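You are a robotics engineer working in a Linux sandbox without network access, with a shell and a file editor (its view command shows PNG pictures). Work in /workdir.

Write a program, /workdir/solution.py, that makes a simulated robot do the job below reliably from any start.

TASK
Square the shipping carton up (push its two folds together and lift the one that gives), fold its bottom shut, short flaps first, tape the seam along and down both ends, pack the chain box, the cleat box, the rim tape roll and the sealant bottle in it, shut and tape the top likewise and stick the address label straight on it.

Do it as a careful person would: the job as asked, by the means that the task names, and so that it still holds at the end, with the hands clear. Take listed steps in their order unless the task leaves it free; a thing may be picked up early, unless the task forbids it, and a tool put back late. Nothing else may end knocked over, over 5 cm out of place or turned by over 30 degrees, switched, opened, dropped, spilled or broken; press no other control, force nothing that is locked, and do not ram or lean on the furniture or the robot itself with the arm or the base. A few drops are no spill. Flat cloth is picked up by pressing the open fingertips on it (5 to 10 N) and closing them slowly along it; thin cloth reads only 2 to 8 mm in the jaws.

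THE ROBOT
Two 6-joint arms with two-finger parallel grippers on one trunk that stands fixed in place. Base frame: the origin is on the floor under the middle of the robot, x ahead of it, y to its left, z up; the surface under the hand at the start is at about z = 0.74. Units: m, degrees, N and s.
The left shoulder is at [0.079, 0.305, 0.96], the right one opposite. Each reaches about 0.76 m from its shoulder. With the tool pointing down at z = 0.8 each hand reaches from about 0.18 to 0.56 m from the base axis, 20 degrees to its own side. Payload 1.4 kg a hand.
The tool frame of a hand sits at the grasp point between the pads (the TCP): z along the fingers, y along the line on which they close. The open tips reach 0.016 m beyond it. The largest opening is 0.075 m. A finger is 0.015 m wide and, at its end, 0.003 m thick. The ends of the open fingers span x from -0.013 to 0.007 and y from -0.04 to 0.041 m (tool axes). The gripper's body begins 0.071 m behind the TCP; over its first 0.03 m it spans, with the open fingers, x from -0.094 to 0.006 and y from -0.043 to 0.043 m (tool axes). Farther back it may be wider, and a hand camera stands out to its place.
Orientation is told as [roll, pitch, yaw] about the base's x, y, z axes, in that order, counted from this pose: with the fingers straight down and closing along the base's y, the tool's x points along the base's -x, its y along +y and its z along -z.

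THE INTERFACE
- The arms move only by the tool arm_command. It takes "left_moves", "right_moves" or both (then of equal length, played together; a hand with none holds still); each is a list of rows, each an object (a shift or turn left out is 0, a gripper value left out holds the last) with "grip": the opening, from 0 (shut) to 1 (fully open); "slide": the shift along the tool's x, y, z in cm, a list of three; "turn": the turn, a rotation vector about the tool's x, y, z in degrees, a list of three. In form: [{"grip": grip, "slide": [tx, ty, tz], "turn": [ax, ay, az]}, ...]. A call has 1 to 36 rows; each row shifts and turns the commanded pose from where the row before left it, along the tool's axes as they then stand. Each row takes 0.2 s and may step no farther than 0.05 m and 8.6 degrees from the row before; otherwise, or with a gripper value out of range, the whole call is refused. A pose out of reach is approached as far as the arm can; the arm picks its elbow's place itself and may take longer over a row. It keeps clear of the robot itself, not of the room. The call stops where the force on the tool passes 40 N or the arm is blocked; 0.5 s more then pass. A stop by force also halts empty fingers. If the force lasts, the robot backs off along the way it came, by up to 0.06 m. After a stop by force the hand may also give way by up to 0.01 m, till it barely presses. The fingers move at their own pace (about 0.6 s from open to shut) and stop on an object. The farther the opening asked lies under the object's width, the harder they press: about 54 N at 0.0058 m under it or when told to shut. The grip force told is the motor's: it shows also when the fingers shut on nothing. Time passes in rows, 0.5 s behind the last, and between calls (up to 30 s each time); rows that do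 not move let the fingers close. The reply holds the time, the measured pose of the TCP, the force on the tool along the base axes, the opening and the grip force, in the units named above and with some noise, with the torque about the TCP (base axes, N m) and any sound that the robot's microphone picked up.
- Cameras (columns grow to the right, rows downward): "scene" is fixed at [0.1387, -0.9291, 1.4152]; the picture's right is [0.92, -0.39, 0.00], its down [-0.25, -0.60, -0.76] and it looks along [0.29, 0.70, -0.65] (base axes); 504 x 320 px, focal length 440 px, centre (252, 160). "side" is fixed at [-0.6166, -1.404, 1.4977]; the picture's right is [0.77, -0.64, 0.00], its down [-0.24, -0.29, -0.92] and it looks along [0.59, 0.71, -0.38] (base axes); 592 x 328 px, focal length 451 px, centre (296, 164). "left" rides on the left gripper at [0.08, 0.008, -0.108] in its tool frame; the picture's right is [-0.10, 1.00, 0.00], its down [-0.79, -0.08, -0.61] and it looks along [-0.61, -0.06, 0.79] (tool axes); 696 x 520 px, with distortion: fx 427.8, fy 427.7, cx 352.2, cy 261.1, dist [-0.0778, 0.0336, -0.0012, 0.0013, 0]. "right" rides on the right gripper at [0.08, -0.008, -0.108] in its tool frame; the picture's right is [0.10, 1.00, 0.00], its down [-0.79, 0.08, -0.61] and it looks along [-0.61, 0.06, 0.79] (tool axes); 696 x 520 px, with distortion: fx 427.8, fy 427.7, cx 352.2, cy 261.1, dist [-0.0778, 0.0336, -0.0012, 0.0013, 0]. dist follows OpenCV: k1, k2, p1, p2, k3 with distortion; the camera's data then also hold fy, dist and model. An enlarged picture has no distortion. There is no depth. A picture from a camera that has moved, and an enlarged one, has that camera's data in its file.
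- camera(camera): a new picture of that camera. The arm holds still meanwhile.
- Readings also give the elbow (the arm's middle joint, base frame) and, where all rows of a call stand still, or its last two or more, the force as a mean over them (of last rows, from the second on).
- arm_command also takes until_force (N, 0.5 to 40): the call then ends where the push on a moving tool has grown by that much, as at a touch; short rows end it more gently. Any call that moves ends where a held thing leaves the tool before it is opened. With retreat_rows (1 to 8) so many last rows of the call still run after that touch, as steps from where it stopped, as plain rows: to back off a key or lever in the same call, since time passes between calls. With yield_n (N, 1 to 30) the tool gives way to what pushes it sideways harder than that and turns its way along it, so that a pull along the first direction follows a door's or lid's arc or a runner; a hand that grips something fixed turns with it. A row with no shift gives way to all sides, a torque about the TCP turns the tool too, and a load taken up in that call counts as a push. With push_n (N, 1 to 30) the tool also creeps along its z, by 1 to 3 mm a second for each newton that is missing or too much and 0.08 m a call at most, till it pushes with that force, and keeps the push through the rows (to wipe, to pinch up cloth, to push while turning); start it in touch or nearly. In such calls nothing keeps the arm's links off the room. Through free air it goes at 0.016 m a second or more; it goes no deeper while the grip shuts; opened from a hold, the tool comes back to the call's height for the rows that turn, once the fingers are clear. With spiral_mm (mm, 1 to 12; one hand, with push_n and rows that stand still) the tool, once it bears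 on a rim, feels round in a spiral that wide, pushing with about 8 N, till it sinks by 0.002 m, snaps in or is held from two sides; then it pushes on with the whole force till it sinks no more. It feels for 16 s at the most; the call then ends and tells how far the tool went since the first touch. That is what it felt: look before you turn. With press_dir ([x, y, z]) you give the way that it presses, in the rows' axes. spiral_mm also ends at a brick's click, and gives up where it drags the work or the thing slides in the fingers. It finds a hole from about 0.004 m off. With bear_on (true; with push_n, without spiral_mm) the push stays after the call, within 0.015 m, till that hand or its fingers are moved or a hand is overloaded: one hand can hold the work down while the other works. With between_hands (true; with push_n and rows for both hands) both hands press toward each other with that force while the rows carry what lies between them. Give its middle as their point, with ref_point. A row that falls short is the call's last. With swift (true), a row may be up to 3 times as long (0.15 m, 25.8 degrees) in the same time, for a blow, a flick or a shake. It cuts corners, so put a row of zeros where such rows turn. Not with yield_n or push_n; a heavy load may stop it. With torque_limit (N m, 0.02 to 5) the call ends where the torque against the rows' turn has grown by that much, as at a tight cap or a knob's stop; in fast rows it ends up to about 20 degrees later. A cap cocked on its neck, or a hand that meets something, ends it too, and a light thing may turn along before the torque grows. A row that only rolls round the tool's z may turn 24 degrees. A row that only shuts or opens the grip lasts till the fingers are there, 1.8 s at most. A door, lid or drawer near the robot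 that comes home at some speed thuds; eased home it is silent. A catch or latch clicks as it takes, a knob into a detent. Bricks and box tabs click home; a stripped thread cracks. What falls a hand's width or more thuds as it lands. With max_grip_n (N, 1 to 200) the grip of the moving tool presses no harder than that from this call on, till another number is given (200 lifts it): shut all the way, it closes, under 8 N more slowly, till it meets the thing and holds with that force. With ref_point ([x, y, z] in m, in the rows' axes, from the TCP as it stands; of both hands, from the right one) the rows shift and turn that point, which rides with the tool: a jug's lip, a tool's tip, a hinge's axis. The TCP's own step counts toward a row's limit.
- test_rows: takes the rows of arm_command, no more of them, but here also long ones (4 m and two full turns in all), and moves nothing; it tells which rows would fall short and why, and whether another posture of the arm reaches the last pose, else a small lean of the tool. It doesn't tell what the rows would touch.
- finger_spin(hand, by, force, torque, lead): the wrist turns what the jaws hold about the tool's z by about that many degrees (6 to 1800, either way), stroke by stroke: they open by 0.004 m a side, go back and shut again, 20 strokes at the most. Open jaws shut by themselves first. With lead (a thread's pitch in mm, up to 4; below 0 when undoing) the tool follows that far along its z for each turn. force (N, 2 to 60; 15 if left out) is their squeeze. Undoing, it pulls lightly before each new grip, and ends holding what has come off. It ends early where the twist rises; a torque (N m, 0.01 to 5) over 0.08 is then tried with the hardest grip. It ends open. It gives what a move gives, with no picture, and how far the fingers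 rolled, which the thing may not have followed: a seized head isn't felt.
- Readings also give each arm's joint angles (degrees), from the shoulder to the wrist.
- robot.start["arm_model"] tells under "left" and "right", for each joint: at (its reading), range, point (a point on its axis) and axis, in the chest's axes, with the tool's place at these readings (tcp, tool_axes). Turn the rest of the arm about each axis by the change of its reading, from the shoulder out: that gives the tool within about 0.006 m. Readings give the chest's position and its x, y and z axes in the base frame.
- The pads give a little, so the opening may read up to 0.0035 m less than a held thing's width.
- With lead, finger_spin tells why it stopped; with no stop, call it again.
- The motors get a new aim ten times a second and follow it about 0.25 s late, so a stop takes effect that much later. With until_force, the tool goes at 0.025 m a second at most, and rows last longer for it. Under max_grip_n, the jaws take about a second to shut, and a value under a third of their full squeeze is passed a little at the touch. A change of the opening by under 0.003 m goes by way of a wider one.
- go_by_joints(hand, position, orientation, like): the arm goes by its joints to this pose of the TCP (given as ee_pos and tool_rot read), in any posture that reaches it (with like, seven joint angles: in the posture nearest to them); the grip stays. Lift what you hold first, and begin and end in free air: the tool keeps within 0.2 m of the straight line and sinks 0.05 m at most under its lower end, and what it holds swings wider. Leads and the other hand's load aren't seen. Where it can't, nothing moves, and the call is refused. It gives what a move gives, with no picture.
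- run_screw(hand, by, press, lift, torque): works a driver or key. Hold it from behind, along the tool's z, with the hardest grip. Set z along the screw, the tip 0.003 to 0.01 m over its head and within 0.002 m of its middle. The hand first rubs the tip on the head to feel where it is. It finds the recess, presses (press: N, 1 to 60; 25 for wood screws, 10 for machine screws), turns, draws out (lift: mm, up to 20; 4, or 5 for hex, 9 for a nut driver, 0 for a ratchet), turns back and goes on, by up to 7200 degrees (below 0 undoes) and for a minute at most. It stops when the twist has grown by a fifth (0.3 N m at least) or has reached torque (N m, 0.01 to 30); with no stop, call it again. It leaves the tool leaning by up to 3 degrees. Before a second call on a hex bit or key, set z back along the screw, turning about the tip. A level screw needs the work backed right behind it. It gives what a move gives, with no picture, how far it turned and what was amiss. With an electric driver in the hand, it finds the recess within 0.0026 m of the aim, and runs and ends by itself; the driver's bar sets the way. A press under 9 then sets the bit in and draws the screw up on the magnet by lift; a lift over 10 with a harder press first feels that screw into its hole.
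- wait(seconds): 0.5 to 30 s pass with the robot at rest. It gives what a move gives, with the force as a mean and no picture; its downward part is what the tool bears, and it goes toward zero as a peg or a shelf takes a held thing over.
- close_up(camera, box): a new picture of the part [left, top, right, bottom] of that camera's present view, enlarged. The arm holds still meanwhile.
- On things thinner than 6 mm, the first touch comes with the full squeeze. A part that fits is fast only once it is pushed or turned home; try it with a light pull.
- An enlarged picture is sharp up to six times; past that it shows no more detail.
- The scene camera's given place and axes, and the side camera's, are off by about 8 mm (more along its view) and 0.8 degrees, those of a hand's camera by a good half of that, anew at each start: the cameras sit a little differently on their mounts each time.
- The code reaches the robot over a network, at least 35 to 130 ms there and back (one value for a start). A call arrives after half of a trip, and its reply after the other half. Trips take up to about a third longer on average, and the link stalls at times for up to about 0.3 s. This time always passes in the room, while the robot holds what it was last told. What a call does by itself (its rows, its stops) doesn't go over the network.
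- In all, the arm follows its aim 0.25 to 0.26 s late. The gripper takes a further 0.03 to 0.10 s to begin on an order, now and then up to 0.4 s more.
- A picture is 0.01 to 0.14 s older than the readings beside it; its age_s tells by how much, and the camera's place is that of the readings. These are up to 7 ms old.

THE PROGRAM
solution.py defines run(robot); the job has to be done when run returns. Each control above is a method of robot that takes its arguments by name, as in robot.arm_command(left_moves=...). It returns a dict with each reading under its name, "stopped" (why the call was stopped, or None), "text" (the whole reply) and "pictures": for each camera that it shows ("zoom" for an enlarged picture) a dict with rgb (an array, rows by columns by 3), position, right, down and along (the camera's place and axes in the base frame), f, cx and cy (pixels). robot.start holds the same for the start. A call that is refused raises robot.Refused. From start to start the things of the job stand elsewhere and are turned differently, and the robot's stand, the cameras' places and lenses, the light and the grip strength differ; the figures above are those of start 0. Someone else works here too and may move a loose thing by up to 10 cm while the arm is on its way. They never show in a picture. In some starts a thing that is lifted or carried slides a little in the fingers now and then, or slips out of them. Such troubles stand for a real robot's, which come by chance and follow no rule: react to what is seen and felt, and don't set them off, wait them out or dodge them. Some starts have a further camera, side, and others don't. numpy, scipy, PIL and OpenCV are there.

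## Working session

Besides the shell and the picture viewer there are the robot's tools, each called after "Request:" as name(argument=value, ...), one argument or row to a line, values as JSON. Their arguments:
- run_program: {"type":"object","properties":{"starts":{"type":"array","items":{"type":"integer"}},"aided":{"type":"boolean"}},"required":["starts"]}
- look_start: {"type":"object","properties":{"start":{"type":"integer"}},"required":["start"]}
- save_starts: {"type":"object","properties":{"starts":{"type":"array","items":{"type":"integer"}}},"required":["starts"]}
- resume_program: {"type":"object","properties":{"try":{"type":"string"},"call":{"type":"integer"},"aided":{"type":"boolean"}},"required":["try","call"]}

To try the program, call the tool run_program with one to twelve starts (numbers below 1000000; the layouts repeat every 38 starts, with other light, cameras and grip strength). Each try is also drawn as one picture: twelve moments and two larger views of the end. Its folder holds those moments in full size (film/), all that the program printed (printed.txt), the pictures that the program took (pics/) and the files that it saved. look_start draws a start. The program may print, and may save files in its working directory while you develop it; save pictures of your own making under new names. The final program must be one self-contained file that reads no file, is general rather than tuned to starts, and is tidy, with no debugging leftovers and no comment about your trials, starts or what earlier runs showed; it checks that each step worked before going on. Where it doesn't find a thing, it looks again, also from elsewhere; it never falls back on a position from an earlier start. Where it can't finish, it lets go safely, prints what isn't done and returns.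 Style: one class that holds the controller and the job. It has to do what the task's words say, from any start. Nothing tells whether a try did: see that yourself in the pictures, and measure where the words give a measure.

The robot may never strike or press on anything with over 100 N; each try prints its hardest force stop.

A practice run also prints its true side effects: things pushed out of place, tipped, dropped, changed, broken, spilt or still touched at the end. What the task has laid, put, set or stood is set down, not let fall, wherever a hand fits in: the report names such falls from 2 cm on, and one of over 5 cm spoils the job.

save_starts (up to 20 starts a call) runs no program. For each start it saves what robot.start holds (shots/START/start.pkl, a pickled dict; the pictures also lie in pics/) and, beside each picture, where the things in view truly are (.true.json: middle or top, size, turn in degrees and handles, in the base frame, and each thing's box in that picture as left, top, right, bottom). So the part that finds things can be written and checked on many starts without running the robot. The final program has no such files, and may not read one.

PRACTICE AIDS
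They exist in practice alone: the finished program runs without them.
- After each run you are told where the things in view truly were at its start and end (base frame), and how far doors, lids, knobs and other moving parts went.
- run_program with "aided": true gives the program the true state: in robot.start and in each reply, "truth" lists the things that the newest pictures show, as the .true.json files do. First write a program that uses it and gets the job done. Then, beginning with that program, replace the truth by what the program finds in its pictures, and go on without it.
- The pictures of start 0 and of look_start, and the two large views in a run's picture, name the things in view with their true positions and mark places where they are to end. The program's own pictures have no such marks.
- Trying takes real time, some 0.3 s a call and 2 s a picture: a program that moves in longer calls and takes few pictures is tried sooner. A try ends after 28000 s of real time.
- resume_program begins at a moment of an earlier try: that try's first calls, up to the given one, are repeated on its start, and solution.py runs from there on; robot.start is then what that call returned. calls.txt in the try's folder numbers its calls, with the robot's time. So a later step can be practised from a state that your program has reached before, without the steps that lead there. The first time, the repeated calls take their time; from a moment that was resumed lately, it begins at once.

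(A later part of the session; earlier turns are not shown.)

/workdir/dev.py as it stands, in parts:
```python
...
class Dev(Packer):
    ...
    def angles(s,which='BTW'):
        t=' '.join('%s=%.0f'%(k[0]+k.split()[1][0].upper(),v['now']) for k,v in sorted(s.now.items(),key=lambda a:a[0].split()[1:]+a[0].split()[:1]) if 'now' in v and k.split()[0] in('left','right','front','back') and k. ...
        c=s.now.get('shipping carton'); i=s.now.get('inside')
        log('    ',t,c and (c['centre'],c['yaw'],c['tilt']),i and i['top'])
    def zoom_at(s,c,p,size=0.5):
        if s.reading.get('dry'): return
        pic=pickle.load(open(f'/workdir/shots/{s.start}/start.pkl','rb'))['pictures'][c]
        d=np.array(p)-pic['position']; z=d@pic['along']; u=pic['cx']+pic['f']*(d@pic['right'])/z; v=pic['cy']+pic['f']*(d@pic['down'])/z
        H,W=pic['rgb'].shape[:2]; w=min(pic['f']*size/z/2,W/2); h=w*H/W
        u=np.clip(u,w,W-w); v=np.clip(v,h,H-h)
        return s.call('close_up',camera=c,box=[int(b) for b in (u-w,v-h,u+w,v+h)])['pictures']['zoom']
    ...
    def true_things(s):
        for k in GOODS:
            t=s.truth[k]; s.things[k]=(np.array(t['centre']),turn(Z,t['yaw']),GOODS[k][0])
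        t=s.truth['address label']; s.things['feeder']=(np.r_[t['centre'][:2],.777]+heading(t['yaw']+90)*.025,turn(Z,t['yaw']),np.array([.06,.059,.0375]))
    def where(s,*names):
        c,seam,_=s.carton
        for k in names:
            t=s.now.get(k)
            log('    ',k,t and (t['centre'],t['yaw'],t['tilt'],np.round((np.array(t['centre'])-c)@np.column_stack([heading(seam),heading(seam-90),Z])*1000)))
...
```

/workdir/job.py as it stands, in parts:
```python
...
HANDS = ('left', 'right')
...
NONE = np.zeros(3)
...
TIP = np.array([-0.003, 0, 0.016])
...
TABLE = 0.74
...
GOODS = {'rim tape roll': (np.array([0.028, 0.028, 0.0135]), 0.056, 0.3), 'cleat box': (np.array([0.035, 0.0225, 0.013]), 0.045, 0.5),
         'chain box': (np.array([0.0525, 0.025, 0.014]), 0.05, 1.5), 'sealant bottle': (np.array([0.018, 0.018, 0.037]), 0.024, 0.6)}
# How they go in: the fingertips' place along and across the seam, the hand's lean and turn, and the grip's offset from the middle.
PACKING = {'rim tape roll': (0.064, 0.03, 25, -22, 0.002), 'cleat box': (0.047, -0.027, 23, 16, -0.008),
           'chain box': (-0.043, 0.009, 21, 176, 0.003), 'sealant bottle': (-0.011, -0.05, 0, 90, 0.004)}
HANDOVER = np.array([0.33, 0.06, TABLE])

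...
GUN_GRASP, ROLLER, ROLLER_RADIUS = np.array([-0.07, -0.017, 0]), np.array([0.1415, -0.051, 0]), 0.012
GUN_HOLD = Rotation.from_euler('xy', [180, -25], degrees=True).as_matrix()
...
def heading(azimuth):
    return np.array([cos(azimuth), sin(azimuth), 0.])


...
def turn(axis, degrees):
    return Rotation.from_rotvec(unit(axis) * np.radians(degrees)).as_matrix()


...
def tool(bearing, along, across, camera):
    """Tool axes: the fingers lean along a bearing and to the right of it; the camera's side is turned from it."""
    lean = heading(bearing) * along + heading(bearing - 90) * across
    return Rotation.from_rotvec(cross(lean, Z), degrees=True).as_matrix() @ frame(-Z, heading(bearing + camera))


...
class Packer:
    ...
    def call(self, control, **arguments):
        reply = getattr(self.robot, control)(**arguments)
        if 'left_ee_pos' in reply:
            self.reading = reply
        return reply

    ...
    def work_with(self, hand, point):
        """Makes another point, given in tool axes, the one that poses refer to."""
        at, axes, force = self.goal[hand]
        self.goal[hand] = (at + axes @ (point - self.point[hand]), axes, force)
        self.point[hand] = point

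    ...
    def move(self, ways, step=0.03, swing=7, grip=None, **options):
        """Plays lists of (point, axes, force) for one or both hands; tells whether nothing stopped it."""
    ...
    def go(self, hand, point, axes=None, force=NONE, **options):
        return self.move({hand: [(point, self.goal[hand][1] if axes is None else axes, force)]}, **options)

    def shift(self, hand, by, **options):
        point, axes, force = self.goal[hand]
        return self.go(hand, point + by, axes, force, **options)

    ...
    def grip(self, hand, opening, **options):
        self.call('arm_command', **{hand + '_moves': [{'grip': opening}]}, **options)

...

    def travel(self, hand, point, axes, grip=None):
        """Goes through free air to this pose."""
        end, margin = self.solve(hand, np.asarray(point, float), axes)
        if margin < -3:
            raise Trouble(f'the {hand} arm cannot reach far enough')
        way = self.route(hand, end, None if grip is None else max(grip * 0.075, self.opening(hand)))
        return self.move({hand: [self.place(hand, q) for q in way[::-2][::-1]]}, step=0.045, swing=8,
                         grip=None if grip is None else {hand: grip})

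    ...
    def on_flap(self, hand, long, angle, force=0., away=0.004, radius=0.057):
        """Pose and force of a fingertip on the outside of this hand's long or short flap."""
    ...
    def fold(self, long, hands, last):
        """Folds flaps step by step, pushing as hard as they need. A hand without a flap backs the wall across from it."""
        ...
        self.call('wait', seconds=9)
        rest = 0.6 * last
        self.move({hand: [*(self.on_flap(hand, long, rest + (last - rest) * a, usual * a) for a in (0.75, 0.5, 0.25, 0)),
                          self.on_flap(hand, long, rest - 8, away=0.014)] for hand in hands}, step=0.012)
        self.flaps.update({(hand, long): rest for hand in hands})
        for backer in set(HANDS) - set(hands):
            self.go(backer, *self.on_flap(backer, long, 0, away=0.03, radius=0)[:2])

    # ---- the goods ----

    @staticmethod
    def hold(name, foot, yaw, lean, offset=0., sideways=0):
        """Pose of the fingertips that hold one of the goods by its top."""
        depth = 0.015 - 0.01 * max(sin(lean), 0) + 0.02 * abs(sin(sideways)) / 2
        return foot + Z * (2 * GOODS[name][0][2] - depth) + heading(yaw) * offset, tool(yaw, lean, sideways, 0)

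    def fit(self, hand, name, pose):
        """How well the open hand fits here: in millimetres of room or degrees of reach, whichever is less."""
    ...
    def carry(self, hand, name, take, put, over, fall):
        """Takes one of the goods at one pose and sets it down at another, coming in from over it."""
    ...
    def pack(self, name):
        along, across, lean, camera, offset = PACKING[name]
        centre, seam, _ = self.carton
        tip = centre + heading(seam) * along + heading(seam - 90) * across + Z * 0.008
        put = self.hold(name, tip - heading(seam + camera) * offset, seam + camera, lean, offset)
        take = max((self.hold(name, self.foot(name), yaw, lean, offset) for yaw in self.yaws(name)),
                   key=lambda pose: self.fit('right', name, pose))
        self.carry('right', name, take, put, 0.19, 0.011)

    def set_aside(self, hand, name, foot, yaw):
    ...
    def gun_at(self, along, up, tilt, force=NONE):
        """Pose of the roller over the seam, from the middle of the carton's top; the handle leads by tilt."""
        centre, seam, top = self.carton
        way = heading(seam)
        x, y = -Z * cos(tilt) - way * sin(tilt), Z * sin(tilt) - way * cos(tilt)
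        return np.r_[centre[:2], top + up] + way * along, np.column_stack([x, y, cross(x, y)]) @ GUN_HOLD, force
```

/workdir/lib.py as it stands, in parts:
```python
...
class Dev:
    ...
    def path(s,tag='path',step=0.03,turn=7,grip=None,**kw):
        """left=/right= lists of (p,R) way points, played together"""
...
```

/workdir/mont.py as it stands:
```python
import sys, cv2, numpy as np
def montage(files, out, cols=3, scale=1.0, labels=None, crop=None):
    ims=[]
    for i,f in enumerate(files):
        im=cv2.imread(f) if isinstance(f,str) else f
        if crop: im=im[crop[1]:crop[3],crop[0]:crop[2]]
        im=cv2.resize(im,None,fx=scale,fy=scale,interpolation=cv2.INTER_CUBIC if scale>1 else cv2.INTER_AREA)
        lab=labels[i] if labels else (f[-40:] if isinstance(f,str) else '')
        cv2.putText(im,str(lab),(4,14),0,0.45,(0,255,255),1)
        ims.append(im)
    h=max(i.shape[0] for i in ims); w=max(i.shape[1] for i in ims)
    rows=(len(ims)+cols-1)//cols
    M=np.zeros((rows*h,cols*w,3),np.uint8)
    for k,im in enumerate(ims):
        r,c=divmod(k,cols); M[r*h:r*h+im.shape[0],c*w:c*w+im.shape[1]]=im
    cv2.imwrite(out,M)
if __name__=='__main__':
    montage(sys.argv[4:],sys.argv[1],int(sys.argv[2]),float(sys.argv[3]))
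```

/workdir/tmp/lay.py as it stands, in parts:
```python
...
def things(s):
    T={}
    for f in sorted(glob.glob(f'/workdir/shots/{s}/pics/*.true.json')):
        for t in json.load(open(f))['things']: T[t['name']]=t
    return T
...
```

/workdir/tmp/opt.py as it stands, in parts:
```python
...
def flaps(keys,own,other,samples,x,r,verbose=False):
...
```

```bash
cd /workdir; cat dev.py; cat solution.py; cat l.sh s.sh
```

```text
import sys,time,pickle,builtins; sys.path.insert(0,'/workdir')
from job import *
np.set_printoptions(precision=4,suppress=True,linewidth=200)
_log=open('log.txt','w')
def log(*a): _log.write(' '.join(str(x) for x in a)+'\n'); _log.flush()
class Dev(Packer):
    quiet=False
    def __init__(s,robot,start=None,resume=None,**kw):
        s.truth={}; s.now={}; s.t0=time.time(); s.n=0; s.start=start; s.depth=0
        super().__init__(robot)
        if resume:
            best=None
            with open(f'/workdir/runs/{resume}/rec.pkl','rb') as f:
                while True:
                    try: r=pickle.load(f)
                    except EOFError: break
                    if r['t']<=robot.start.get('t',1e9)+0.3: best=r
            log('resumed',best['t'],robot.start.get('t'))
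            if 'cmd' in best:
                s.sent=best['cmd']; s.truth=best['truth']; s.calib()
                s.goal={h:(g[0]+g[1]@TIP,g[1],g[2]) for h,g in best['goal'].items()}
            else: s.__dict__.update({k:v for k,v in best.items() if k not in('t','reading','t0')})
        elif start is not None and kw.get('calib',True): s.calib()
        s.take(robot.start)
    def calib(s):
        s.errors={h:np.array(v) for h,v in pickle.load(open('/workdir/tmp/calib.pkl','rb'))[s.start].items() if h in HANDS}
        s.goal={h:(*s.pose(h),NONE) for h in HANDS}
    def take(s,r):
        if 'truth' in r:
            s.now={t['name'].replace('shipping carton ',''):t for t in r['truth']}; s.truth.update(s.now)
    def save(s):
        if s.reading.get('dry'): return
        with open('rec.pkl','ab') as f: pickle.dump(dict({k:v for k,v in s.__dict__.items() if k not in('robot','reading','now')},t=s.reading['t']),f)
    def call(s,control,**kw):
        r=super().call(control,**kw); s.n+=1; s.take(r); s.save(); return r
    def report(s,tag,hands):
        t='[%d %.0fs] %s'%(s.n,s.reading['t'],tag)
        for h in hands:
            p,R=s.pose(h); g=s.goal[h]
            t+=' |%s %s e%s a%.0f F%s w%.0f'%(h[0],np.round(p,3),np.round((p-g[0])*1000).astype(int),np.linalg.norm(turn_between(R,g[1])),np.round(s.felt(h)).astype(int),s.opening(h)*1000)
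            with open('kdata.pkl','ab') as f: pickle.dump((h,inverse(h,*s.read_pose(h))[0],inverse(h,*s.sent[h])[0],s.reading[h+'_wrist_force'],s.reading[h+'_ft_torque']),f)
        if s.reading.get('stopped'): t+=' STOP '+str(s.reading['stopped'])[8:70]
        for l in s.reading.get('text','').split('\n'):
            if l and not l.startswith(('t:','left_','right_','chest','left joints','right joints','stops so far','stopped in')): t+=' // '+l
        log(' '.join(t.split()).replace('[ ','['))
    def aim(s,h,p,R,F):
        q,m=s.solve(h,p,R)
        if m<s.__dict__.get('worst',(99,))[0]: s.worst=(m,h,np.round(q).astype(int))
        L,b=s.levers(h,q); s.trail=max(s.__dict__.get('trail',0),np.abs(np.degrees((L@F+b)/STIFFNESS)).max())
        return super().aim(h,p,R,F)
    def move(s,ways,*a,**kw):
        s.worst=(99,); s.trail=0; r=super().move(ways,*a,**kw); s.save()
        f=sys._getframe(1)
        while f.f_code.co_name in('go','shift','travel','move','fold','settle'): f=f.f_back
        if not s.quiet or not r: s.report(f.f_code.co_name+':%d'%f.f_lineno,ways)
        if s.worst[0]<8: log('   !! margin %.0f %s %s'%s.worst)
        if s.trail>12: log('   !! trail %.0f'%s.trail)
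        return r
    def angles(s,which='BTW'):
        t=' '.join('%s=%.0f'%(k[0]+k.split()[1][0].upper(),v['now']) for k,v in sorted(s.now.items(),key=lambda a:a[0].split()[1:]+a[0].split()[:1]) if 'now' in v and k.split()[0] in('left','right','front','back') and k.split()[1][0].upper() in which)
        c=s.now.get('shipping carton'); i=s.now.get('inside')
        log('    ',t,c and (c['centre'],c['yaw'],c['tilt']),i and i['top'])
    def zoom_at(s,c,p,size=0.5):
        if s.reading.get('dry'): return
        pic=pickle.load(open(f'/workdir/shots/{s.start}/start.pkl','rb'))['pictures'][c]
        d=np.array(p)-pic['position']; z=d@pic['along']; u=pic['cx']+pic['f']*(d@pic['right'])/z; v=pic['cy']+pic['f']*(d@pic['down'])/z
        H,W=pic['rgb'].shape[:2]; w=min(pic['f']*size/z/2,W/2); h=w*H/W
        u=np.clip(u,w,W-w); v=np.clip(v,h,H-h)
        return s.call('close_up',camera=c,box=[int(b) for b in (u-w,v-h,u+w,v+h)])['pictures']['zoom']
    def true_carton(s):
        """standing carton from truth"""
        T=s.now; c=T.get('shipping carton')
        W=[T[k+' wall']['centre'] for k in('left','right') if k+' wall' in T]
        yaw=c['yaw']; seam=135+wrap(yaw-135,180); n=heading(seam-90); f=np.array(c['centre'])
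        if len(W)==2: ctr=np.mean(W,0)
        else: ctr=f+n*SHORT*np.sign((SPOT-f)@n)
        s.carton=(np.r_[ctr[:2],TABLE],seam,f[2]+WALL/2); log('carton',np.round(ctr,3),seam,s.carton[2])
        if not s.flaps: s.flaps={(h,l):0 for h in HANDS for l in(False,True)}
    def true_things(s):
        for k in GOODS:
            t=s.truth[k]; s.things[k]=(np.array(t['centre']),turn(Z,t['yaw']),GOODS[k][0])
        t=s.truth['address label']; s.things['feeder']=(np.r_[t['centre'][:2],.777]+heading(t['yaw']+90)*.025,turn(Z,t['yaw']),np.array([.06,.059,.0375]))
    def where(s,*names):
        c,seam,_=s.carton
        for k in names:
            t=s.now.get(k)
            log('    ',k,t and (t['centre'],t['yaw'],t['tilt'],np.round((np.array(t['centre'])-c)@np.column_stack([heading(seam),heading(seam-90),Z])*1000)))
    def true_roller(s):
        g=s.now.get('red tape gun')
        if not g: return None
        c=np.array(g['centre']); h=np.array(g['handles'][0]); G0=s.pose('right')[1]@GUN_HOLD.T
        gz=G0[:,2]; v=h-c; v=unit(v-gz*(v@gz)); gx=turn(gz,-np.degrees(np.arctan2(.017,.09)))@-v
        return c+np.column_stack([gx,cross(gz,gx),gz])@ROLLER
    def gun(s):
        r=s.true_roller(); c,seam,top=s.carton; f=lambda p:np.round(np.array([(p-c)@heading(seam),(p-c)@heading(seam-90),p[2]-top])*1000).astype(int)
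        G=s.pose('right')[1]@GUN_HOLD.T; F=s.felt('right')
        log('     roller read',f(s.pose('right')[0]),'true',None if r is None else f(r),'tilt %.0f'%np.degrees(np.arctan2(-G[:,0]@heading(seam),-G[2,0])),'F(D,N,Z)',np.round([F@heading(seam),F@heading(seam-90),F[2]],1),[(k,v) for k,v in s.now.items() if 'tape' in k and 'gun' not in k and 'rim' not in k])
import sys; sys.path.insert(0,'/workdir')
from dev import *
import job
def run(robot):
    d=Dev(robot,37,'055_start37'); d.quiet=False
    d.call('camera',camera='side'); d.call('camera',camera='scene')
    d.carton=(np.array([.403,-.155,TABLE]),133,.848); d.flaps={k:0 for k in d.flaps}; d.true_things(); log(d.things)
    d.shift('right',Z*.03)
    rest={'right':(np.array([.3,-.38,.98]),tool(0,0,0,180)),'left':(np.array([.3,.36,.98]),tool(0,0,0,180))}
    d.travel('right',*rest['right'])
    d.set_aside('left','sealant bottle',np.array([.33,.3,TABLE]),0); d.where('sealant bottle')
    for name in ('cleat box','rim tape roll','chain box','sealant bottle'):
        d.set_aside('left',name,HANDOVER,325); d.travel('left',*rest['left']); d.where(name)
        d.pack(name); d.where(name); d.angles('T'); d.travel('right',*rest['right'])
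    d.zoom_at('scene',d.carton[0]+Z*.1,.4); d.where(*GOODS)
#!/bin/bash
cd /workdir; d=${2:-$(ls -d runs/* | tail -1)}; echo $d; cut -c1-${1:-200} $d/log.txt
#!/bin/bash
# montage of the last N pictures of the last run: s.sh N cols scale [dir]
cd /workdir; d=${4:-$(ls -d runs/* | tail -1)}; python3 mont.py tmp/m.png ${2:-2} ${3:-0.7} $(ls $d/pics/*.png | tail -${1:-4})
```

```bash
cd /workdir; cat tmp/fit5.py; cat runs/046_start37/solution.py; cat runs/047_start37/solution.py; cat runs/048_start37/solution.py; cat runs/050_start37/solution.py
```

```text
import sys; sys.path.insert(0,'/workdir')
from job import *
from scipy.optimize import minimize
from multiprocessing import Pool
psi=135; D=heading(psi); N=heading(psi-90); c=np.array([.405,-.155,TABLE]); A=np.column_stack([D,N,Z])
IT={'chain':(.0525,.025,0,.057,.028),'cleat':(.035,.0225,0,.052,.026),'roll':(0,0,.028,.063,.027),'bottle':(0,0,.018,.032,.074)}
HB={k:hand_balls(v[3]) for k,v in IT.items()}
def outline(k,a,n,cam,off):
    u=np.array([cos(cam),-sin(cam)]); v=np.array([-u[1],u[0]]); return np.array([a,n])-u*off,u,v
def sd(P,k,o):
    L,W,r=IT[k][:3]; ctr,u,v=o; q=np.abs((P-ctr)@np.c_[u,v])-[L,W]
    return np.linalg.norm(np.maximum(q,0),axis=1)+np.minimum(q.max(1),0)-r
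def pts(k,o):
    L,W,r=IT[k][:3]; ctr,u,v=o
    return np.array([ctr+u*L*i+v*W*j for i in(-1,1) for j in(-1,1)])
def parts(x,fall):
    out={}; O={}
    for k,(a,n,lean,cam,off) in zip(IT,x.reshape(4,5)*[1e-3,1e-3,1,1,1e-3]):
        R=tool(psi+cam,lean,0,0); p=c+D*a+N*n; p[2]=.748+(fall if k!='bottle' else .005)+IT[k][4]-.012+.01*max(sin(lean),0); p=p-R@TIP
        q,m=inverse('right',p,R); B=arm_balls('right',q,HB[k]); B[-8:-6,3]=.03; P=(B[:,:3]-c)@A; nh=len(HB[k])
        def seg(u,lim,top):
            d=lim-np.abs(u); up=P[:nh,2]-top
            return np.where(up>0,np.hypot(d,up),np.where(d>0,d,np.maximum(d,up)))
        out['h'+k]=(np.minimum(seg(P[:nh,0],.1035,.179),seg(P[:nh,1],.075,.183))-HB[k][:,3])*1e3+1
        Q=P[nh:]
        def wall(u,v,lim,wid,top): return np.sqrt(np.maximum(np.abs(np.abs(u)-lim)-.0015,0)**2+np.maximum(np.abs(v)-wid,0)**2+np.maximum(Q[:,2]-top,0)**2)
        out['a'+k]=(np.minimum(wall(Q[:,0],Q[:,1],.105,.075,.179),wall(Q[:,1],Q[:,0],.0765,.104,.183))-B[nh:,3])*1e3+3
        out['m'+k]=np.array([m-8,inverse('right',p+Z*(.185-(fall if k!='bottle' else .005)),R)[1]+8])
        O[k]=outline(k,a,n,cam,off); out['w'+k]=(np.array([.1035,.075])-np.abs(pts(k,O[k]))-IT[k][2]).ravel()*1e3
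    for k in IT:
        for j in IT:
            if j!=k: out['g'+k+j]=(sd(pts(k,O[k]),j,O[j])-IT[k][2])*1e3
    out['b']=np.array([22-O['bottle'][0][0]*1e3,22+O['bottle'][0][0]*1e3])
    return out
X0=([40,15,10,-8,0, -60,15,15,180,0, -55,-42,3,90,0, 12,-50,0,90,0],[40,15,10,-8,0, -60,15,15,180,0, 60,-42,3,90,0, -12,-50,0,90,0],
    [-40,15,15,180,0, 60,15,8,-8,0, 60,-42,3,90,0, -12,-50,0,90,0],[40,15,10,-8,0, -60,-40,3,90,-8, -55,20,15,180,0, 12,-50,0,90,0],
    [-40,10,15,180,0, 60,-40,3,90,-8, 55,30,10,-25,0, -12,-50,0,90,0],[20,25,10,-18,0, 60,-40,3,90,-8, -60,-15,10,170,0, 0,-50,0,90,0],[20,25,10,-18,0, -60,-40,3,90,-8, 60,-42,3,90,0, 0,-50,0,90,0])
def solve(arg):
    fall,x0=arg
    b=[(None,None),(None,None),(-20,28),(None,None),(-20,20)]+[(None,None),(None,None),(-20,28),(None,None),(-12,15)]+[(None,None),(None,None),(-20,28),(None,None),(1,1)]*2+[(None,None)]
    o=minimize(lambda y:-y[-1],np.r_[x0,0.],method='SLSQP',bounds=b,constraints=dict(type='ineq',fun=lambda y:np.concatenate(list(parts(y[:-1],fall).values()))-y[-1]),options=dict(maxiter=60,eps=.05))
    P=parts(o.x[:-1],fall); return fall,round(min(v.min() for v in P.values()),1),np.round(o.x[:-1]).astype(int).reshape(4,5).tolist()
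if __name__=='__main__':
    for r in Pool(2).map(solve,[(f,x) for f in (.028,.035) for x in X0]): print(*r)
import sys; sys.path.insert(0,'/workdir')
from dev import *
import job
def run(robot):
    d=Dev(robot,37,'043_start37'); D=heading(136); N=heading(46); c=d.carton[0]+Z*.2; d.quiet=True
    d.call('wait',seconds=.5); d.gun()
    p,R=d.pose('right'); d.work_with('right',d.point['right']+R.T@(d.true_roller()-p))
    def go(*a,step=.004):
        assert d.move({'right':[d.gun_at(*a)]},step=step); d.gun(); d.angles('B')
    go(-.13,-.05,15); go(-.1185,-.05,15); go(-.1185,-.05,15,D*2);go(-.1185,-.05,15,D*4)
    d.call('wait',seconds=1); d.zoom_at('scene',c-D*.1,.3)
    go(-.1185,-.035,15,D*4); go(-.1185,-.02,15,D*4); go(-.1185,-.003,15,D*4); d.zoom_at('scene',c-D*.1,.3)
    go(-.115,.010,15,D*3-Z*2); go(-.1,.0135,15,D*1-Z*5); go(-.08,.0135,15,D*1-Z*5); go(-.06,.0135,15,D*1-Z*5); d.zoom_at('scene',c-D*.1,.3); d.zoom_at('side',c,.6)
import sys; sys.path.insert(0,'/workdir')
from dev import *
import job
def run(robot):
    d=Dev(robot,37,'046_start37'); D=heading(136); N=heading(46); c=d.carton[0]+Z*.2; d.quiet=True
    d.call('wait',seconds=.5); d.gun()
    def go(*a,step=.004):
        assert d.move({'right':[d.gun_at(*a)]},step=step); d.gun(); d.angles('B')
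    go(-.03,.0135,15,-Z*5); d.zoom_at('side',c,.6)
    p,R,F=d.goal['left']
    d.go('left',p,R,-Z*6); d.angles('B'); d.go('left',p,R); d.angles('B'); d.go('left',p+Z*.015,R); d.angles('B'); d.call('wait',seconds=3); d.angles('B')
    d.zoom_at('side',c,.6)
    if d.now['back bottom flap']['now']<85: return
    d.go('left',p+Z*.03+D*.03+N*.02,R); d.go('left',p+Z*.03+D*.08+N*.15,R);  d.angles('B')
    go(.03,.0135,30,-Z*5); go(.1,.0135,50,-Z*5); d.zoom_at('side',c,.6)
    go(.112,.011,50,-Z*3-D*1); go(.1185,0,50,-D*2); go(.1185,-.025,50,-D*2); go(.1185,-.05,50,-D*2); d.zoom_at('side',c,.6); d.zoom_at('scene',c,.6)
import sys; sys.path.insert(0,'/workdir')
from dev import *
import job
def run(robot):
    d=Dev(robot,37,'047_start37'); D=heading(136); N=heading(46); c=d.carton[0]+Z*.2; d.quiet=True
    d.call('wait',seconds=.5); d.gun()
    def go(*a,step=.004):
        assert d.move({'right':[d.gun_at(*a)]},step=step); d.gun(); d.angles('B')
        t=[l for l in d.reading['text'].split('\n') if not l.startswith(('t:','left','right','chest'))]
        if t: log(t)
    p,R,F=d.on_flap('left',True,90,12,radius=.02); p=p-D*.02
    d.travel('left',p+Z*.03,R,grip=0); d.move({'left':[(p,R),(p,R,F)]},step=.006); d.report('',['left'])
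    go(.112,.0125,50,-Z*3); go(.126,.008,50,-Z*0); go(.128,-.008,50); go(.122,-.008,50,-D*3);  d.zoom_at('side',c,.6)
    go(.122,-.03,50,-D*3); go(.122,-.05,50,-D*3); d.zoom_at('side',c,.6)
    for t in (40,30,20,10):
        go(.122,-.05,t,-D*3)
    d.zoom_at('side',c,.6)
    go(.15,-.05,15); go(.17,-.03,15); d.zoom_at('side',c,.6); d.zoom_at('scene',c,.6)
import sys; sys.path.insert(0,'/workdir')
from dev import *
import job
def run(robot):
    d=Dev(robot,37,'049_start37'); D=heading(136); N=heading(46); c=d.carton[0]
    log(d.carton,d.flaps,d.pose('right'),d.true_roller())
    centre=np.array([.509,-.576,.769]); yaw=10
    at,axes=centre+turn(Z,yaw)@GUN_GRASP,turn(Z,yaw+16)@GUN_HOLD
    d.work_with('right',NONE)
    d.go('right',at+Z*.06,axes); d.go('right',at+Z*.015,axes,step=.01); log(d.now.get('red tape gun'))
    d.go('right',at,axes,step=.005); log(d.now.get('red tape gun'))
    d.load['right']=(0,NONE); d.cargo['right']=np.zeros((0,4))
    d.go('right',at,axes,step=.005); log(d.now.get('red tape gun'))
    d.grip('right',1); d.shift('right',-axes[:,2]*.08); log(d.now.get('red tape gun'))
    d.work_with('right',TIP); d.work_with('left',TIP)
    d.true_carton(); c=d.carton[0]
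    R={'left':tool(136,-50,0,-45),'right':tool(136,24,42,0)}
    def at(h,n,z,f,away=0): return (c+N*n+Z*z+D*SIDE[h]*(.1065+.003+away),R[h],-D*SIDE[h]*f)
    for h in HANDS: d.travel(h,*at(h,-.055,.125,0,.025)[:2],grip=0)
    d.move({h:[at(h,-.055,.12,0),at(h,-.055,.12,7)] for h in HANDS},step=.008); d.angles('T')
    for n,z in ((-.05,.14),(-.04,.16),(-.02,.18),(0,.2)):
        d.move({h:[at(h,n,z,7)] for h in HANDS},step=.008); d.angles('T')
    d.zoom_at('side',c+Z*.1,.6); d.zoom_at('scene',c+Z*.1,.6)
```

```bash
cd /workdir; cat runs/043_start37/solution.py; cat runs/042_start37/solution.py; cat runs/055_start37/solution.py; cat runs/015_start37/solution.py; cat runs/021_start37/solution.py
```

```text
import sys; sys.path.insert(0,'/workdir')
from dev import *
import job
def run(robot):
    d=Dev(robot,37,'042_start37'); D=heading(136); N=heading(46)
    d.carton=(np.array([.411,-.175,TABLE]),136,.922); c=d.carton[0]+Z*.2
    d.go('left',*d.on_flap('left',True,0,away=.04,radius=0)[:2])
    d.take_gun(np.array([.509,-.576,.769]),10); log(d.reading['right_wrist_force'],d.reading['right_ft_torque'])
    top=np.r_[d.carton[0][:2],.9235]; R=tool(136,-40,0,0); p=top+D*.065
    d.travel('left',p+Z*.075,R); d.grip('left',.7)
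    for w in [(p+Z*.035,R),(p+Z*.02,R,-Z*5),(p+Z*.01,R,-Z*9),(p,R,-Z*14)]:
        d.move({'left':[w]},step=.005); d.angles('BWT')
    d.flaps['left',True]=d.flaps['right',True]=90
    d.travel('right',*d.gun_at(-.145,-.05,15)[:2]); log(d.reading['right_wrist_force'],d.reading['right_ft_torque'])
    d.zoom_at('side',c,.7); log(d.now.get('red tape gun')); d.zoom_at('scene',c,.6)
import sys; sys.path.insert(0,'/workdir')
from dev import *
import job
def run(robot):
    d=Dev(robot,37,'031_start37'); c=d.carton[0]+Z*.17; D=heading(135); N=heading(45)
    d.true_carton(); d.flaps['left',False]=d.flaps['right',False]=90
    d.carton=(np.array([.412,-.172,TABLE]),135,.922)
    for hand,backer in(('left','right'),('right','left')):
        d.travel(hand,*d.on_flap(hand,True,0,away=.022)[:2],grip=0)
        d.travel(backer,*d.on_flap(backer,True,0,away=.022,radius=-.012)[:2],grip=0)
        d.fold(True,[hand],88); d.angles('BW')
    d.zoom_at('side',c,.6)
    d.shift('right',-N*.06+Z*.03); d.true_carton()
    top=np.r_[np.array(d.now['inside']['top'][:2]),.9235]; R=tool(135,-40,0,0); p=top+D*.065
    if min(d.now[k+' bottom flap']['now'] for k in('front','back'))>45:
        d.travel('left',p+Z*.075,R,grip=.7); d.zoom_at('side',c,.6)
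        for w in [(p+Z*.035,R),(p+Z*.02,R,-Z*5),(p+Z*.01,R,-Z*9),(p,R,-Z*14)]:
            d.move({'left':[w]},step=.005); d.angles('BWT')
        d.zoom_at('side',c,.6)
import sys; sys.path.insert(0,'/workdir')
from dev import *
import job
def run(robot):
    d=Dev(robot,37,'050_start37'); D=heading(136); N=heading(46); d.quiet=False
    c=np.array([.411,-.175,TABLE]); d.carton=(c,136,.922)
    d.lay_down(); d.angles('T')
    d.carton=None; d.things['lying']=(c+N*.002+Z*.078,frame(Z,D),np.array([.108,.092,.078]))
    d.travel('left',[.3,.2,.98],tool(-20,0,0,180))
    d.stand_up(c+N*(.03-.043)+Z*.154,46,WALL); d.angles('T'); del d.things['lying']
    d.zoom_at('side',c+Z*.1,.6); d.zoom_at('scene',c+Z*.1,.6)
import sys; sys.path.insert(0,'/workdir')
from lib2 import *
from lib import print
def run(robot):
    st=which(robot); d=Dev2(robot,st)
    x,y,_=d.truth['shipping carton']['centre']
    RL=frame([0.4,-0.6,-0.7],x=[-1,0,0]); RR=frame([0.25,0.55,-0.78],x=[-1,0,0]); zr=0.7495
    d.mv(left=[d.goal['left']],right=[d.goal['right']],grip={'left':0,'right':0})
    yl,yr=y+0.111,y-0.261
    d.jump('left',*T([x,yl+0.005,0.79],RL)[:2]); d.jump('right',*T([x,yr-0.01,0.79],RR)[:2])
    d.mv(left=[T([x,yl+0.005,0.76],RL)],right=[T([x,yr-0.01,0.76],RR)],step=0.015)
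    d.mv(left=[T([x,yl+0.005,0.742],RL,[0,0,-4])],right=[T([x,yr-0.01,zr],RR,[0,0,0])],step=0.003)
    for f in (6,12,20):
        d.mv(left=[T([x+0.0005*f,yl,0.742],RL,[0,-f,-6])],right=[T([x-0.0005*f,yr+0.005,zr],RR,[0,f,0])],step=0.003); d.angles()
    def arc(th,f,out=0):
        c=np.array([0,-0.21-0.15*np.cos(np.radians(th)),0.15*np.sin(np.radians(th))]); n=-unit(c)
        R=rot(X,-0.1*th)@RR
        d.mv(str(th),left=[T([x+0.0005*f,yl,0.742],RL,[0,-f*n[1],-6])],right=[T(np.array([x-0.0005*f,y+0.102,zr-0.005])+c-n*out,R,f*n)],step=0.008); d.angles()
    for th in (8,16,25,40,60,80,100): arc(th,np.interp(th,[0,15,40,90],[20,20,12,5]))
    for th in (90,80,70,60,50): arc(th,0,0.005)
    d.r.wait(seconds=10); d.by('right',[0,0,0]); d.angles()
    d.zoom_at('side',[x,y-0.05,0.8],0.55)
import sys; sys.path.insert(0,'/workdir')
from lib2 import *
from lib import print
def run(robot):
    d=Dev2(robot,37,'015_start37')
    x,y=.515,-.165
    RL=frame([0.4,-0.6,-0.7],x=[-1,0,0]); RR=frame([0.25,0.55,-0.78],x=[-1,0,0])
    def C(th): return np.array([x,y+0.102-0.21-0.15*np.cos(np.radians(th)),0.7445+0.15*np.sin(np.radians(th))])
    RR=rot(X,-9)@RR
    d.mv(left=[T([x,y+.111,.742],RL,[0,-3,-5])],right=[T(C(100),RR,[0,1.5,-6])],step=0.008); d.angles()
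    d.mv(left=[T([x,y+.112,.745],RL),T([x,y+.115,.755],RL),T([x-.03,y+.16,.81],RL),T([x-.1,y+.35,.93],RL)],step=.02); d.angles()
    for th,f in ((110,6),(120,4),(135,3),(145,2.5)):
        d.mv(right=[T(C(th),RR,[0,1,-f])],step=0.008); d.angles()
    d.zoom_at('side',[x,y-0.05,0.8],0.55)
    for th,f in ((130,1.5),(115,1),(100,1)):
        d.mv(right=[T(C(th),RR,[0,0,-f])],step=0.008); d.angles()
    d.by('right',[0,0,0.04]); d.call('wait',seconds=3); d.angles()
    d.zoom_at('side',[x,y-0.05,0.8],0.55)
```

```bash
cd /workdir; python3 - <<'E'
import re
s=open('job.py').read()
old=s[s.index("PACKING = {"):s.index("HANDOVER =")]
new="""PACKING = {'chain box': (0.036, 0.022, 15, -13, -0.003), 'cleat box': (-0.058, 0.008, 18, 175, 0),
           'rim tape roll': (0.043, -0.04, 6, 83, 0.001), 'sealant bottle': (-0.012, -0.05, 0, 90, 0.001)}
"""
s=s.replace(old,new)
s=s.replace("depth = 0.015 - 0.01","depth = 0.012 - 0.01")
s=s.replace("self.carry('right', name, take, put, 0.19, 0.011)","self.carry('right', name, take, put, 0.185, 0.004 if name == 'sealant bottle' else 0.028)")
s=s.replace("""    # ---- the goods ----
""","""    def shut(self):
        for hand in HANDS:
            self.travel(hand, *self.on_flap(hand, False, 0, away=0.022)[:2], grip=0, max_grip_n=200)
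        self.fold(False, HANDS, 148)
        for hand, backer in (HANDS, HANDS[::-1]):
            self.travel(hand, *self.on_flap(hand, True, 0, away=0.022)[:2])
            self.travel(backer, *self.on_flap(backer, True, 0, away=0.022, radius=-0.012)[:2])
            self.fold(True, [hand], 88)

    # ---- the goods ----
""")
s=s.replace("def travel(self, hand, point, axes, grip=None):","def travel(self, hand, point, axes, grip=None, **options):")
s=s.replace("grip=None if grip is None else {hand: grip})","grip=None if grip is None else {hand: grip}, **options)")
s+='''
    def put_gun_back(self, centre, yaw):
        at, axes = centre + turn(Z, yaw) @ GUN_GRASP, turn(Z, yaw + 16) @ GUN_HOLD
        self.work_with('right', NONE)
        self.travel('right', at + Z * 0.07, axes)
        self.go('right', at + Z * 0.015, step=0.01)
        self.go('right', at, step=0.005)
        self.load['right'], self.cargo['right'] = (0, NONE), np.zeros((0, 4))
        self.go('right', at)
        self.grip('right', 1)
        self.shift('right', -axes[:, 2] * 0.08)
        self.work_with('right', TIP)

    def hold_down(self):
        """Presses both long flaps shut with the open fingers of the left hand, near the far end of the seam."""
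        centre, seam, top = self.carton
        at, axes = np.r_[centre[:2], top + 0.0015] + heading(seam) * 0.065, tool(seam, -40, 0, 0)
        self.travel('left', at + Z * 0.075, axes)
        self.grip('left', 0.7)
        self.move({'left': [(at + Z * up, axes, -Z * force) for up, force in ((0.035, 0), (0.02, 5), (0.01, 9), (0, 14))]}, step=0.005)
        self.flaps['left', True] = self.flaps['right', True] = 90

    def roll(self, *stages):
        """Leads the roller through places (along, up, tilt), pressing with (forward, downward) newtons."""
        way = heading(self.carton[1])
        return self.move({'right': [self.gun_at(along, up, tilt, way * forward - Z * down)
                                    for along, up, tilt, forward, down in stages]}, step=0.004)

    def tape(self):
        way = heading(self.carton[1])
        self.roll((-0.13, -0.05, 15, 0, 0), (-0.1185, -0.05, 15, 0, 0), (-0.1185, -0.05, 15, 4, 0))
        self.call('wait', seconds=1)
        self.roll((-0.1185, -0.003, 15, 4, 0), (-0.118, 0.014, 15, 2, 0), (-0.1, 0.0135, 15, 1, 5), (-0.03, 0.0135, 15, 0, 5))
        at, axes, _ = self.goal['left']
        self.move({'left': [(at, axes), (at + Z * 0.03, axes), (at + Z * 0.04 + way * 0.06, axes)]}, step=0.01)
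        at, axes, force = self.on_flap('left', True, 90, 12, radius=0.02)
        at = at - way * 0.02
        self.travel('left', at + Z * 0.05 + heading(self.carton[1] - 90) * 0.1, axes, grip=0)
        self.roll((0.03, 0.0135, 30, 0, 5), (0.1, 0.0135, 50, 0, 5))
        self.travel('left', at + Z * 0.03, axes)
        self.move({'left': [(at, axes), (at, axes, force)]}, step=0.006)
        self.roll((0.112, 0.0125, 50, 0, 3), (0.126, 0.008, 50, 0, 0), (0.128, -0.008, 50, 0, 0), (0.122, -0.008, 50, -3, 0),
                  (0.122, -0.05, 50, -3, 0))
        self.roll((0.122, -0.05, 20, -3, 0))
        self.roll((0.15, -0.05, 15, 0, 0), (0.17, -0.03, 15, 0, 0))
        self.move({'left': [(at, axes), (at + Z * 0.05, axes)]}, step=0.01)
'''
open('job.py','w').write(s)
E
cat > solution.py <<'E'
import sys; sys.path.insert(0,'/workdir')
from dev import *
import job
def run(robot):
    d=Dev(robot,37,'055_start37'); d.quiet=True
    d.call('camera',camera='side'); d.call('camera',camera='scene')
    d.carton=(np.array([.403,-.155,TABLE]),133,.848); d.flaps={k:0 for k in d.flaps}; d.true_things()
    d.shift('right',Z*.03)
    rest={'right':(np.array([.25,-.5,.98]),tool(0,0,0,180)),'left':(np.array([.3,.36,.98]),tool(0,0,0,180))}
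    d.travel('right',*rest['right'])
    d.set_aside('left','sealant bottle',np.array([.33,.3,TABLE]),0); d.where('sealant bottle')
    for name in PACKING:
        d.call('camera',camera='scene'); d.things[name]=(np.array(d.truth[name]['centre']),turn(Z,d.truth[name]['yaw']),GOODS[name][0])
        d.set_aside('left',name,HANDOVER,325); d.travel('left',*rest['left']); d.where(name)
        d.call('camera',camera='scene'); d.things[name]=(np.array(d.truth[name]['centre']),turn(Z,d.truth[name]['yaw']),GOODS[name][0])
        d.quiet=False; d.pack(name); d.quiet=True; d.where(name); d.angles('T'); d.travel('right',*rest['right'])
    d.zoom_at('scene',d.carton[0]+Z*.1,.4); d.where(*GOODS)
E
```

```text
(no output)
```

Request:
resume_program(
  try="055_start37",
  call=170,
  aided=true,
)

```text
start 37: the program crashed; ended at 591 s after 135 calls; force stops 0; side effects: chain box was let fall 3 cm into its place; cleat box was let fall 2 cm into its place; sealant bottle was let fall 2 cm into its place; picture: runs/057_start37/film.png
truly, at the start (base frame, m): shipping carton middle [0.515, -0.165, 0.742], turned -90.0 degrees; chain box middle [0.539, 0.225, 0.754], turned -13.0 degrees; shipping carton inside top [0.468, -0.165, 0.818], turned -90.0 degrees; cleat box middle [0.376, 0.013, 0.753], turned -174.0 degrees; rim tape roll middle [0.598, -0.029, 0.753], turned -8.0 degrees; sealant bottle middle [0.329, 0.147, 0.777], turned -115.0 degrees; address label middle [0.59, 0.11, 0.815], turned -90.0 degrees; shipping carton front bottom flap middle [0.424, -0.165, 0.742], turned to 0.0 degrees (shut 90.0, open 0.0); shipping carton left bottom flap middle [0.428, -0.135, 0.748], turned to 0.0 degrees (shut 90.0, open 0.0); shipping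 carton back bottom flap middle [0.424, -0.315, 0.751], turned to 0.0 degrees (shut 90.0, open 0.0); shipping carton right bottom flap middle [0.428, -0.345, 0.744], turned to -0.0 degrees (shut 90.0, open 0.0); shipping carton left wall middle [0.515, -0.135, 0.748], turned to 2.0 degrees (shut 90.0, open 0.0); shipping carton back wall middle [0.515, -0.315, 0.751], turned to 178.0 degrees (shut 90.0, open 0.0); shipping carton right wall middle [0.515, -0.345, 0.744], turned to 2.0 degrees (shut 90.0, open 0.0); pad pin middle [0.465, 0.348, 0.766], turned 14.0 degrees; shipping carton left top flap middle [0.602, -0.135, 0.748], turned to 0.0 degrees (shut 90.0, open 0.0)
truly, at the end (base frame, m): shipping carton middle [0.457, -0.102, 0.795], turned -47.0 degrees; chain box middle [0.39, -0.112, 0.761], turned 121.0 degrees; cleat box middle [0.448, -0.191, 0.76], turned 128.0 degrees; rim tape roll middle [0.347, -0.15, 0.761], turned 18.0 degrees; sealant bottle middle [0.327, 0.297, 0.777], turned -58.0 degrees; address label middle [0.59, 0.11, 0.815], turned -90.0 degrees; pad pin middle [0.465, 0.349, 0.766], turned 9.0 degrees; transport wedge middle [0.535, 0.344, 0.779], turned -90.0 degrees; pin board middle [0.5, 0.345, 0.754], turned -90.0 degrees; shipping carton back top flap middle [0.349, -0.211, 0.886], turned to 1.0 degrees (shut 90.0, open 0.0); red tape gun middle [0.503, -0.558, 0.769], turned 26.0 degrees; shipping carton back wall middle [0.348, -0.211, 0.795], turned to 92.6 degrees (shut 90.0, open 0.0); shipping carton right top flap middle [0.475, -0.235, 0.882], turned to -0.0 degrees (shut 90.0, open 0.0); shipping carton right wall middle [0.475, -0.235, 0.795], turned to 87.4 degrees (shut 90.0, open 0.0); pad board middle [0.5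, 0.615, 0.752], turned -90.0 degrees; shipping carton back bottom flap middle [0.376, -0.185, 0.742], turned to 90.1 degrees (shut 90.0, open 0.0)
truly, parts that move: shipping carton front bottom flap turns from 90 (shut) to 0 (open) degrees: 0 at the start, 0 to 90.2 on the way, 90 at the end; shipping carton left bottom flap turns from 90 (shut) to 0 (open) degrees: 0 at the start, 0 to 89.9 on the way, 89.7 at the end; shipping carton back bottom flap turns from 90 (shut) to 0 (open) degrees: 0 at the start, 0 to 90.1 on the way, 90.1 at the end; shipping carton right bottom flap turns from 90 (shut) to 0 (open) degrees: -0 at the start, -0 to 89.9 on the way, 89.8 at the end; shipping carton left wall turns from 90 (shut) to 0 (open) degrees: 2 at the start, 2 to 87.4 on the way, 87.4 at the end; shipping carton back wall turns from 90 (shut) to 0 (open) degrees: 178 at the start, 92.6 to 178 on the way, 92.6 at the end; shipping carton right wall turns from 90 (shut) to 0 (open) degrees: 2 at the start, 2 to 87.4 on the way, 87.4 at the end; shipping carton left top flap turns from 90 (shut) to 0 (open) degrees: 0 at the start, -0.3 to 1.6 on the way, -0.3 at the end
Traceback (most recent call last):
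  File "solution.py", line 16, in run
    d.quiet=False; d.pack(name); d.quiet=True; d.where(name); d.angles('T'); d.travel('right',*rest['right'])
                   ~~~~~~^^^^^^
  File "/workdir/job.py", line 548, in pack
    self.carry('right', name, take, put, 0.185, 0.004 if name == 'sealant bottle' else 0.028)
    ~~~~~~~~~~^^^^^^^^^^^^^^^^^^^^^^^^^^^^^^^^^^^^^^^^^^^^^^^^^^^^^^^^^^^^^^^^^^^^^^^^^^^^^^^
  File "/workdir/job.py", line 521, in carry
    self.travel(hand, take[0] + Z * 0.05, take[1], grip=self.span(name) / 0.075)
    ~~~~~~~~~~~^^^^^^^^^^^^^^^^^^^^^^^^^^^^^^^^^^^^^^^^^^^^^^^^^^^^^^^^^^^^^^^^^
  File "/workdir/job.py", line 394, in travel
    raise Trouble(f'the {hand} arm cannot reach far enough')
RuntimeError: the right arm cannot reach far enough
```

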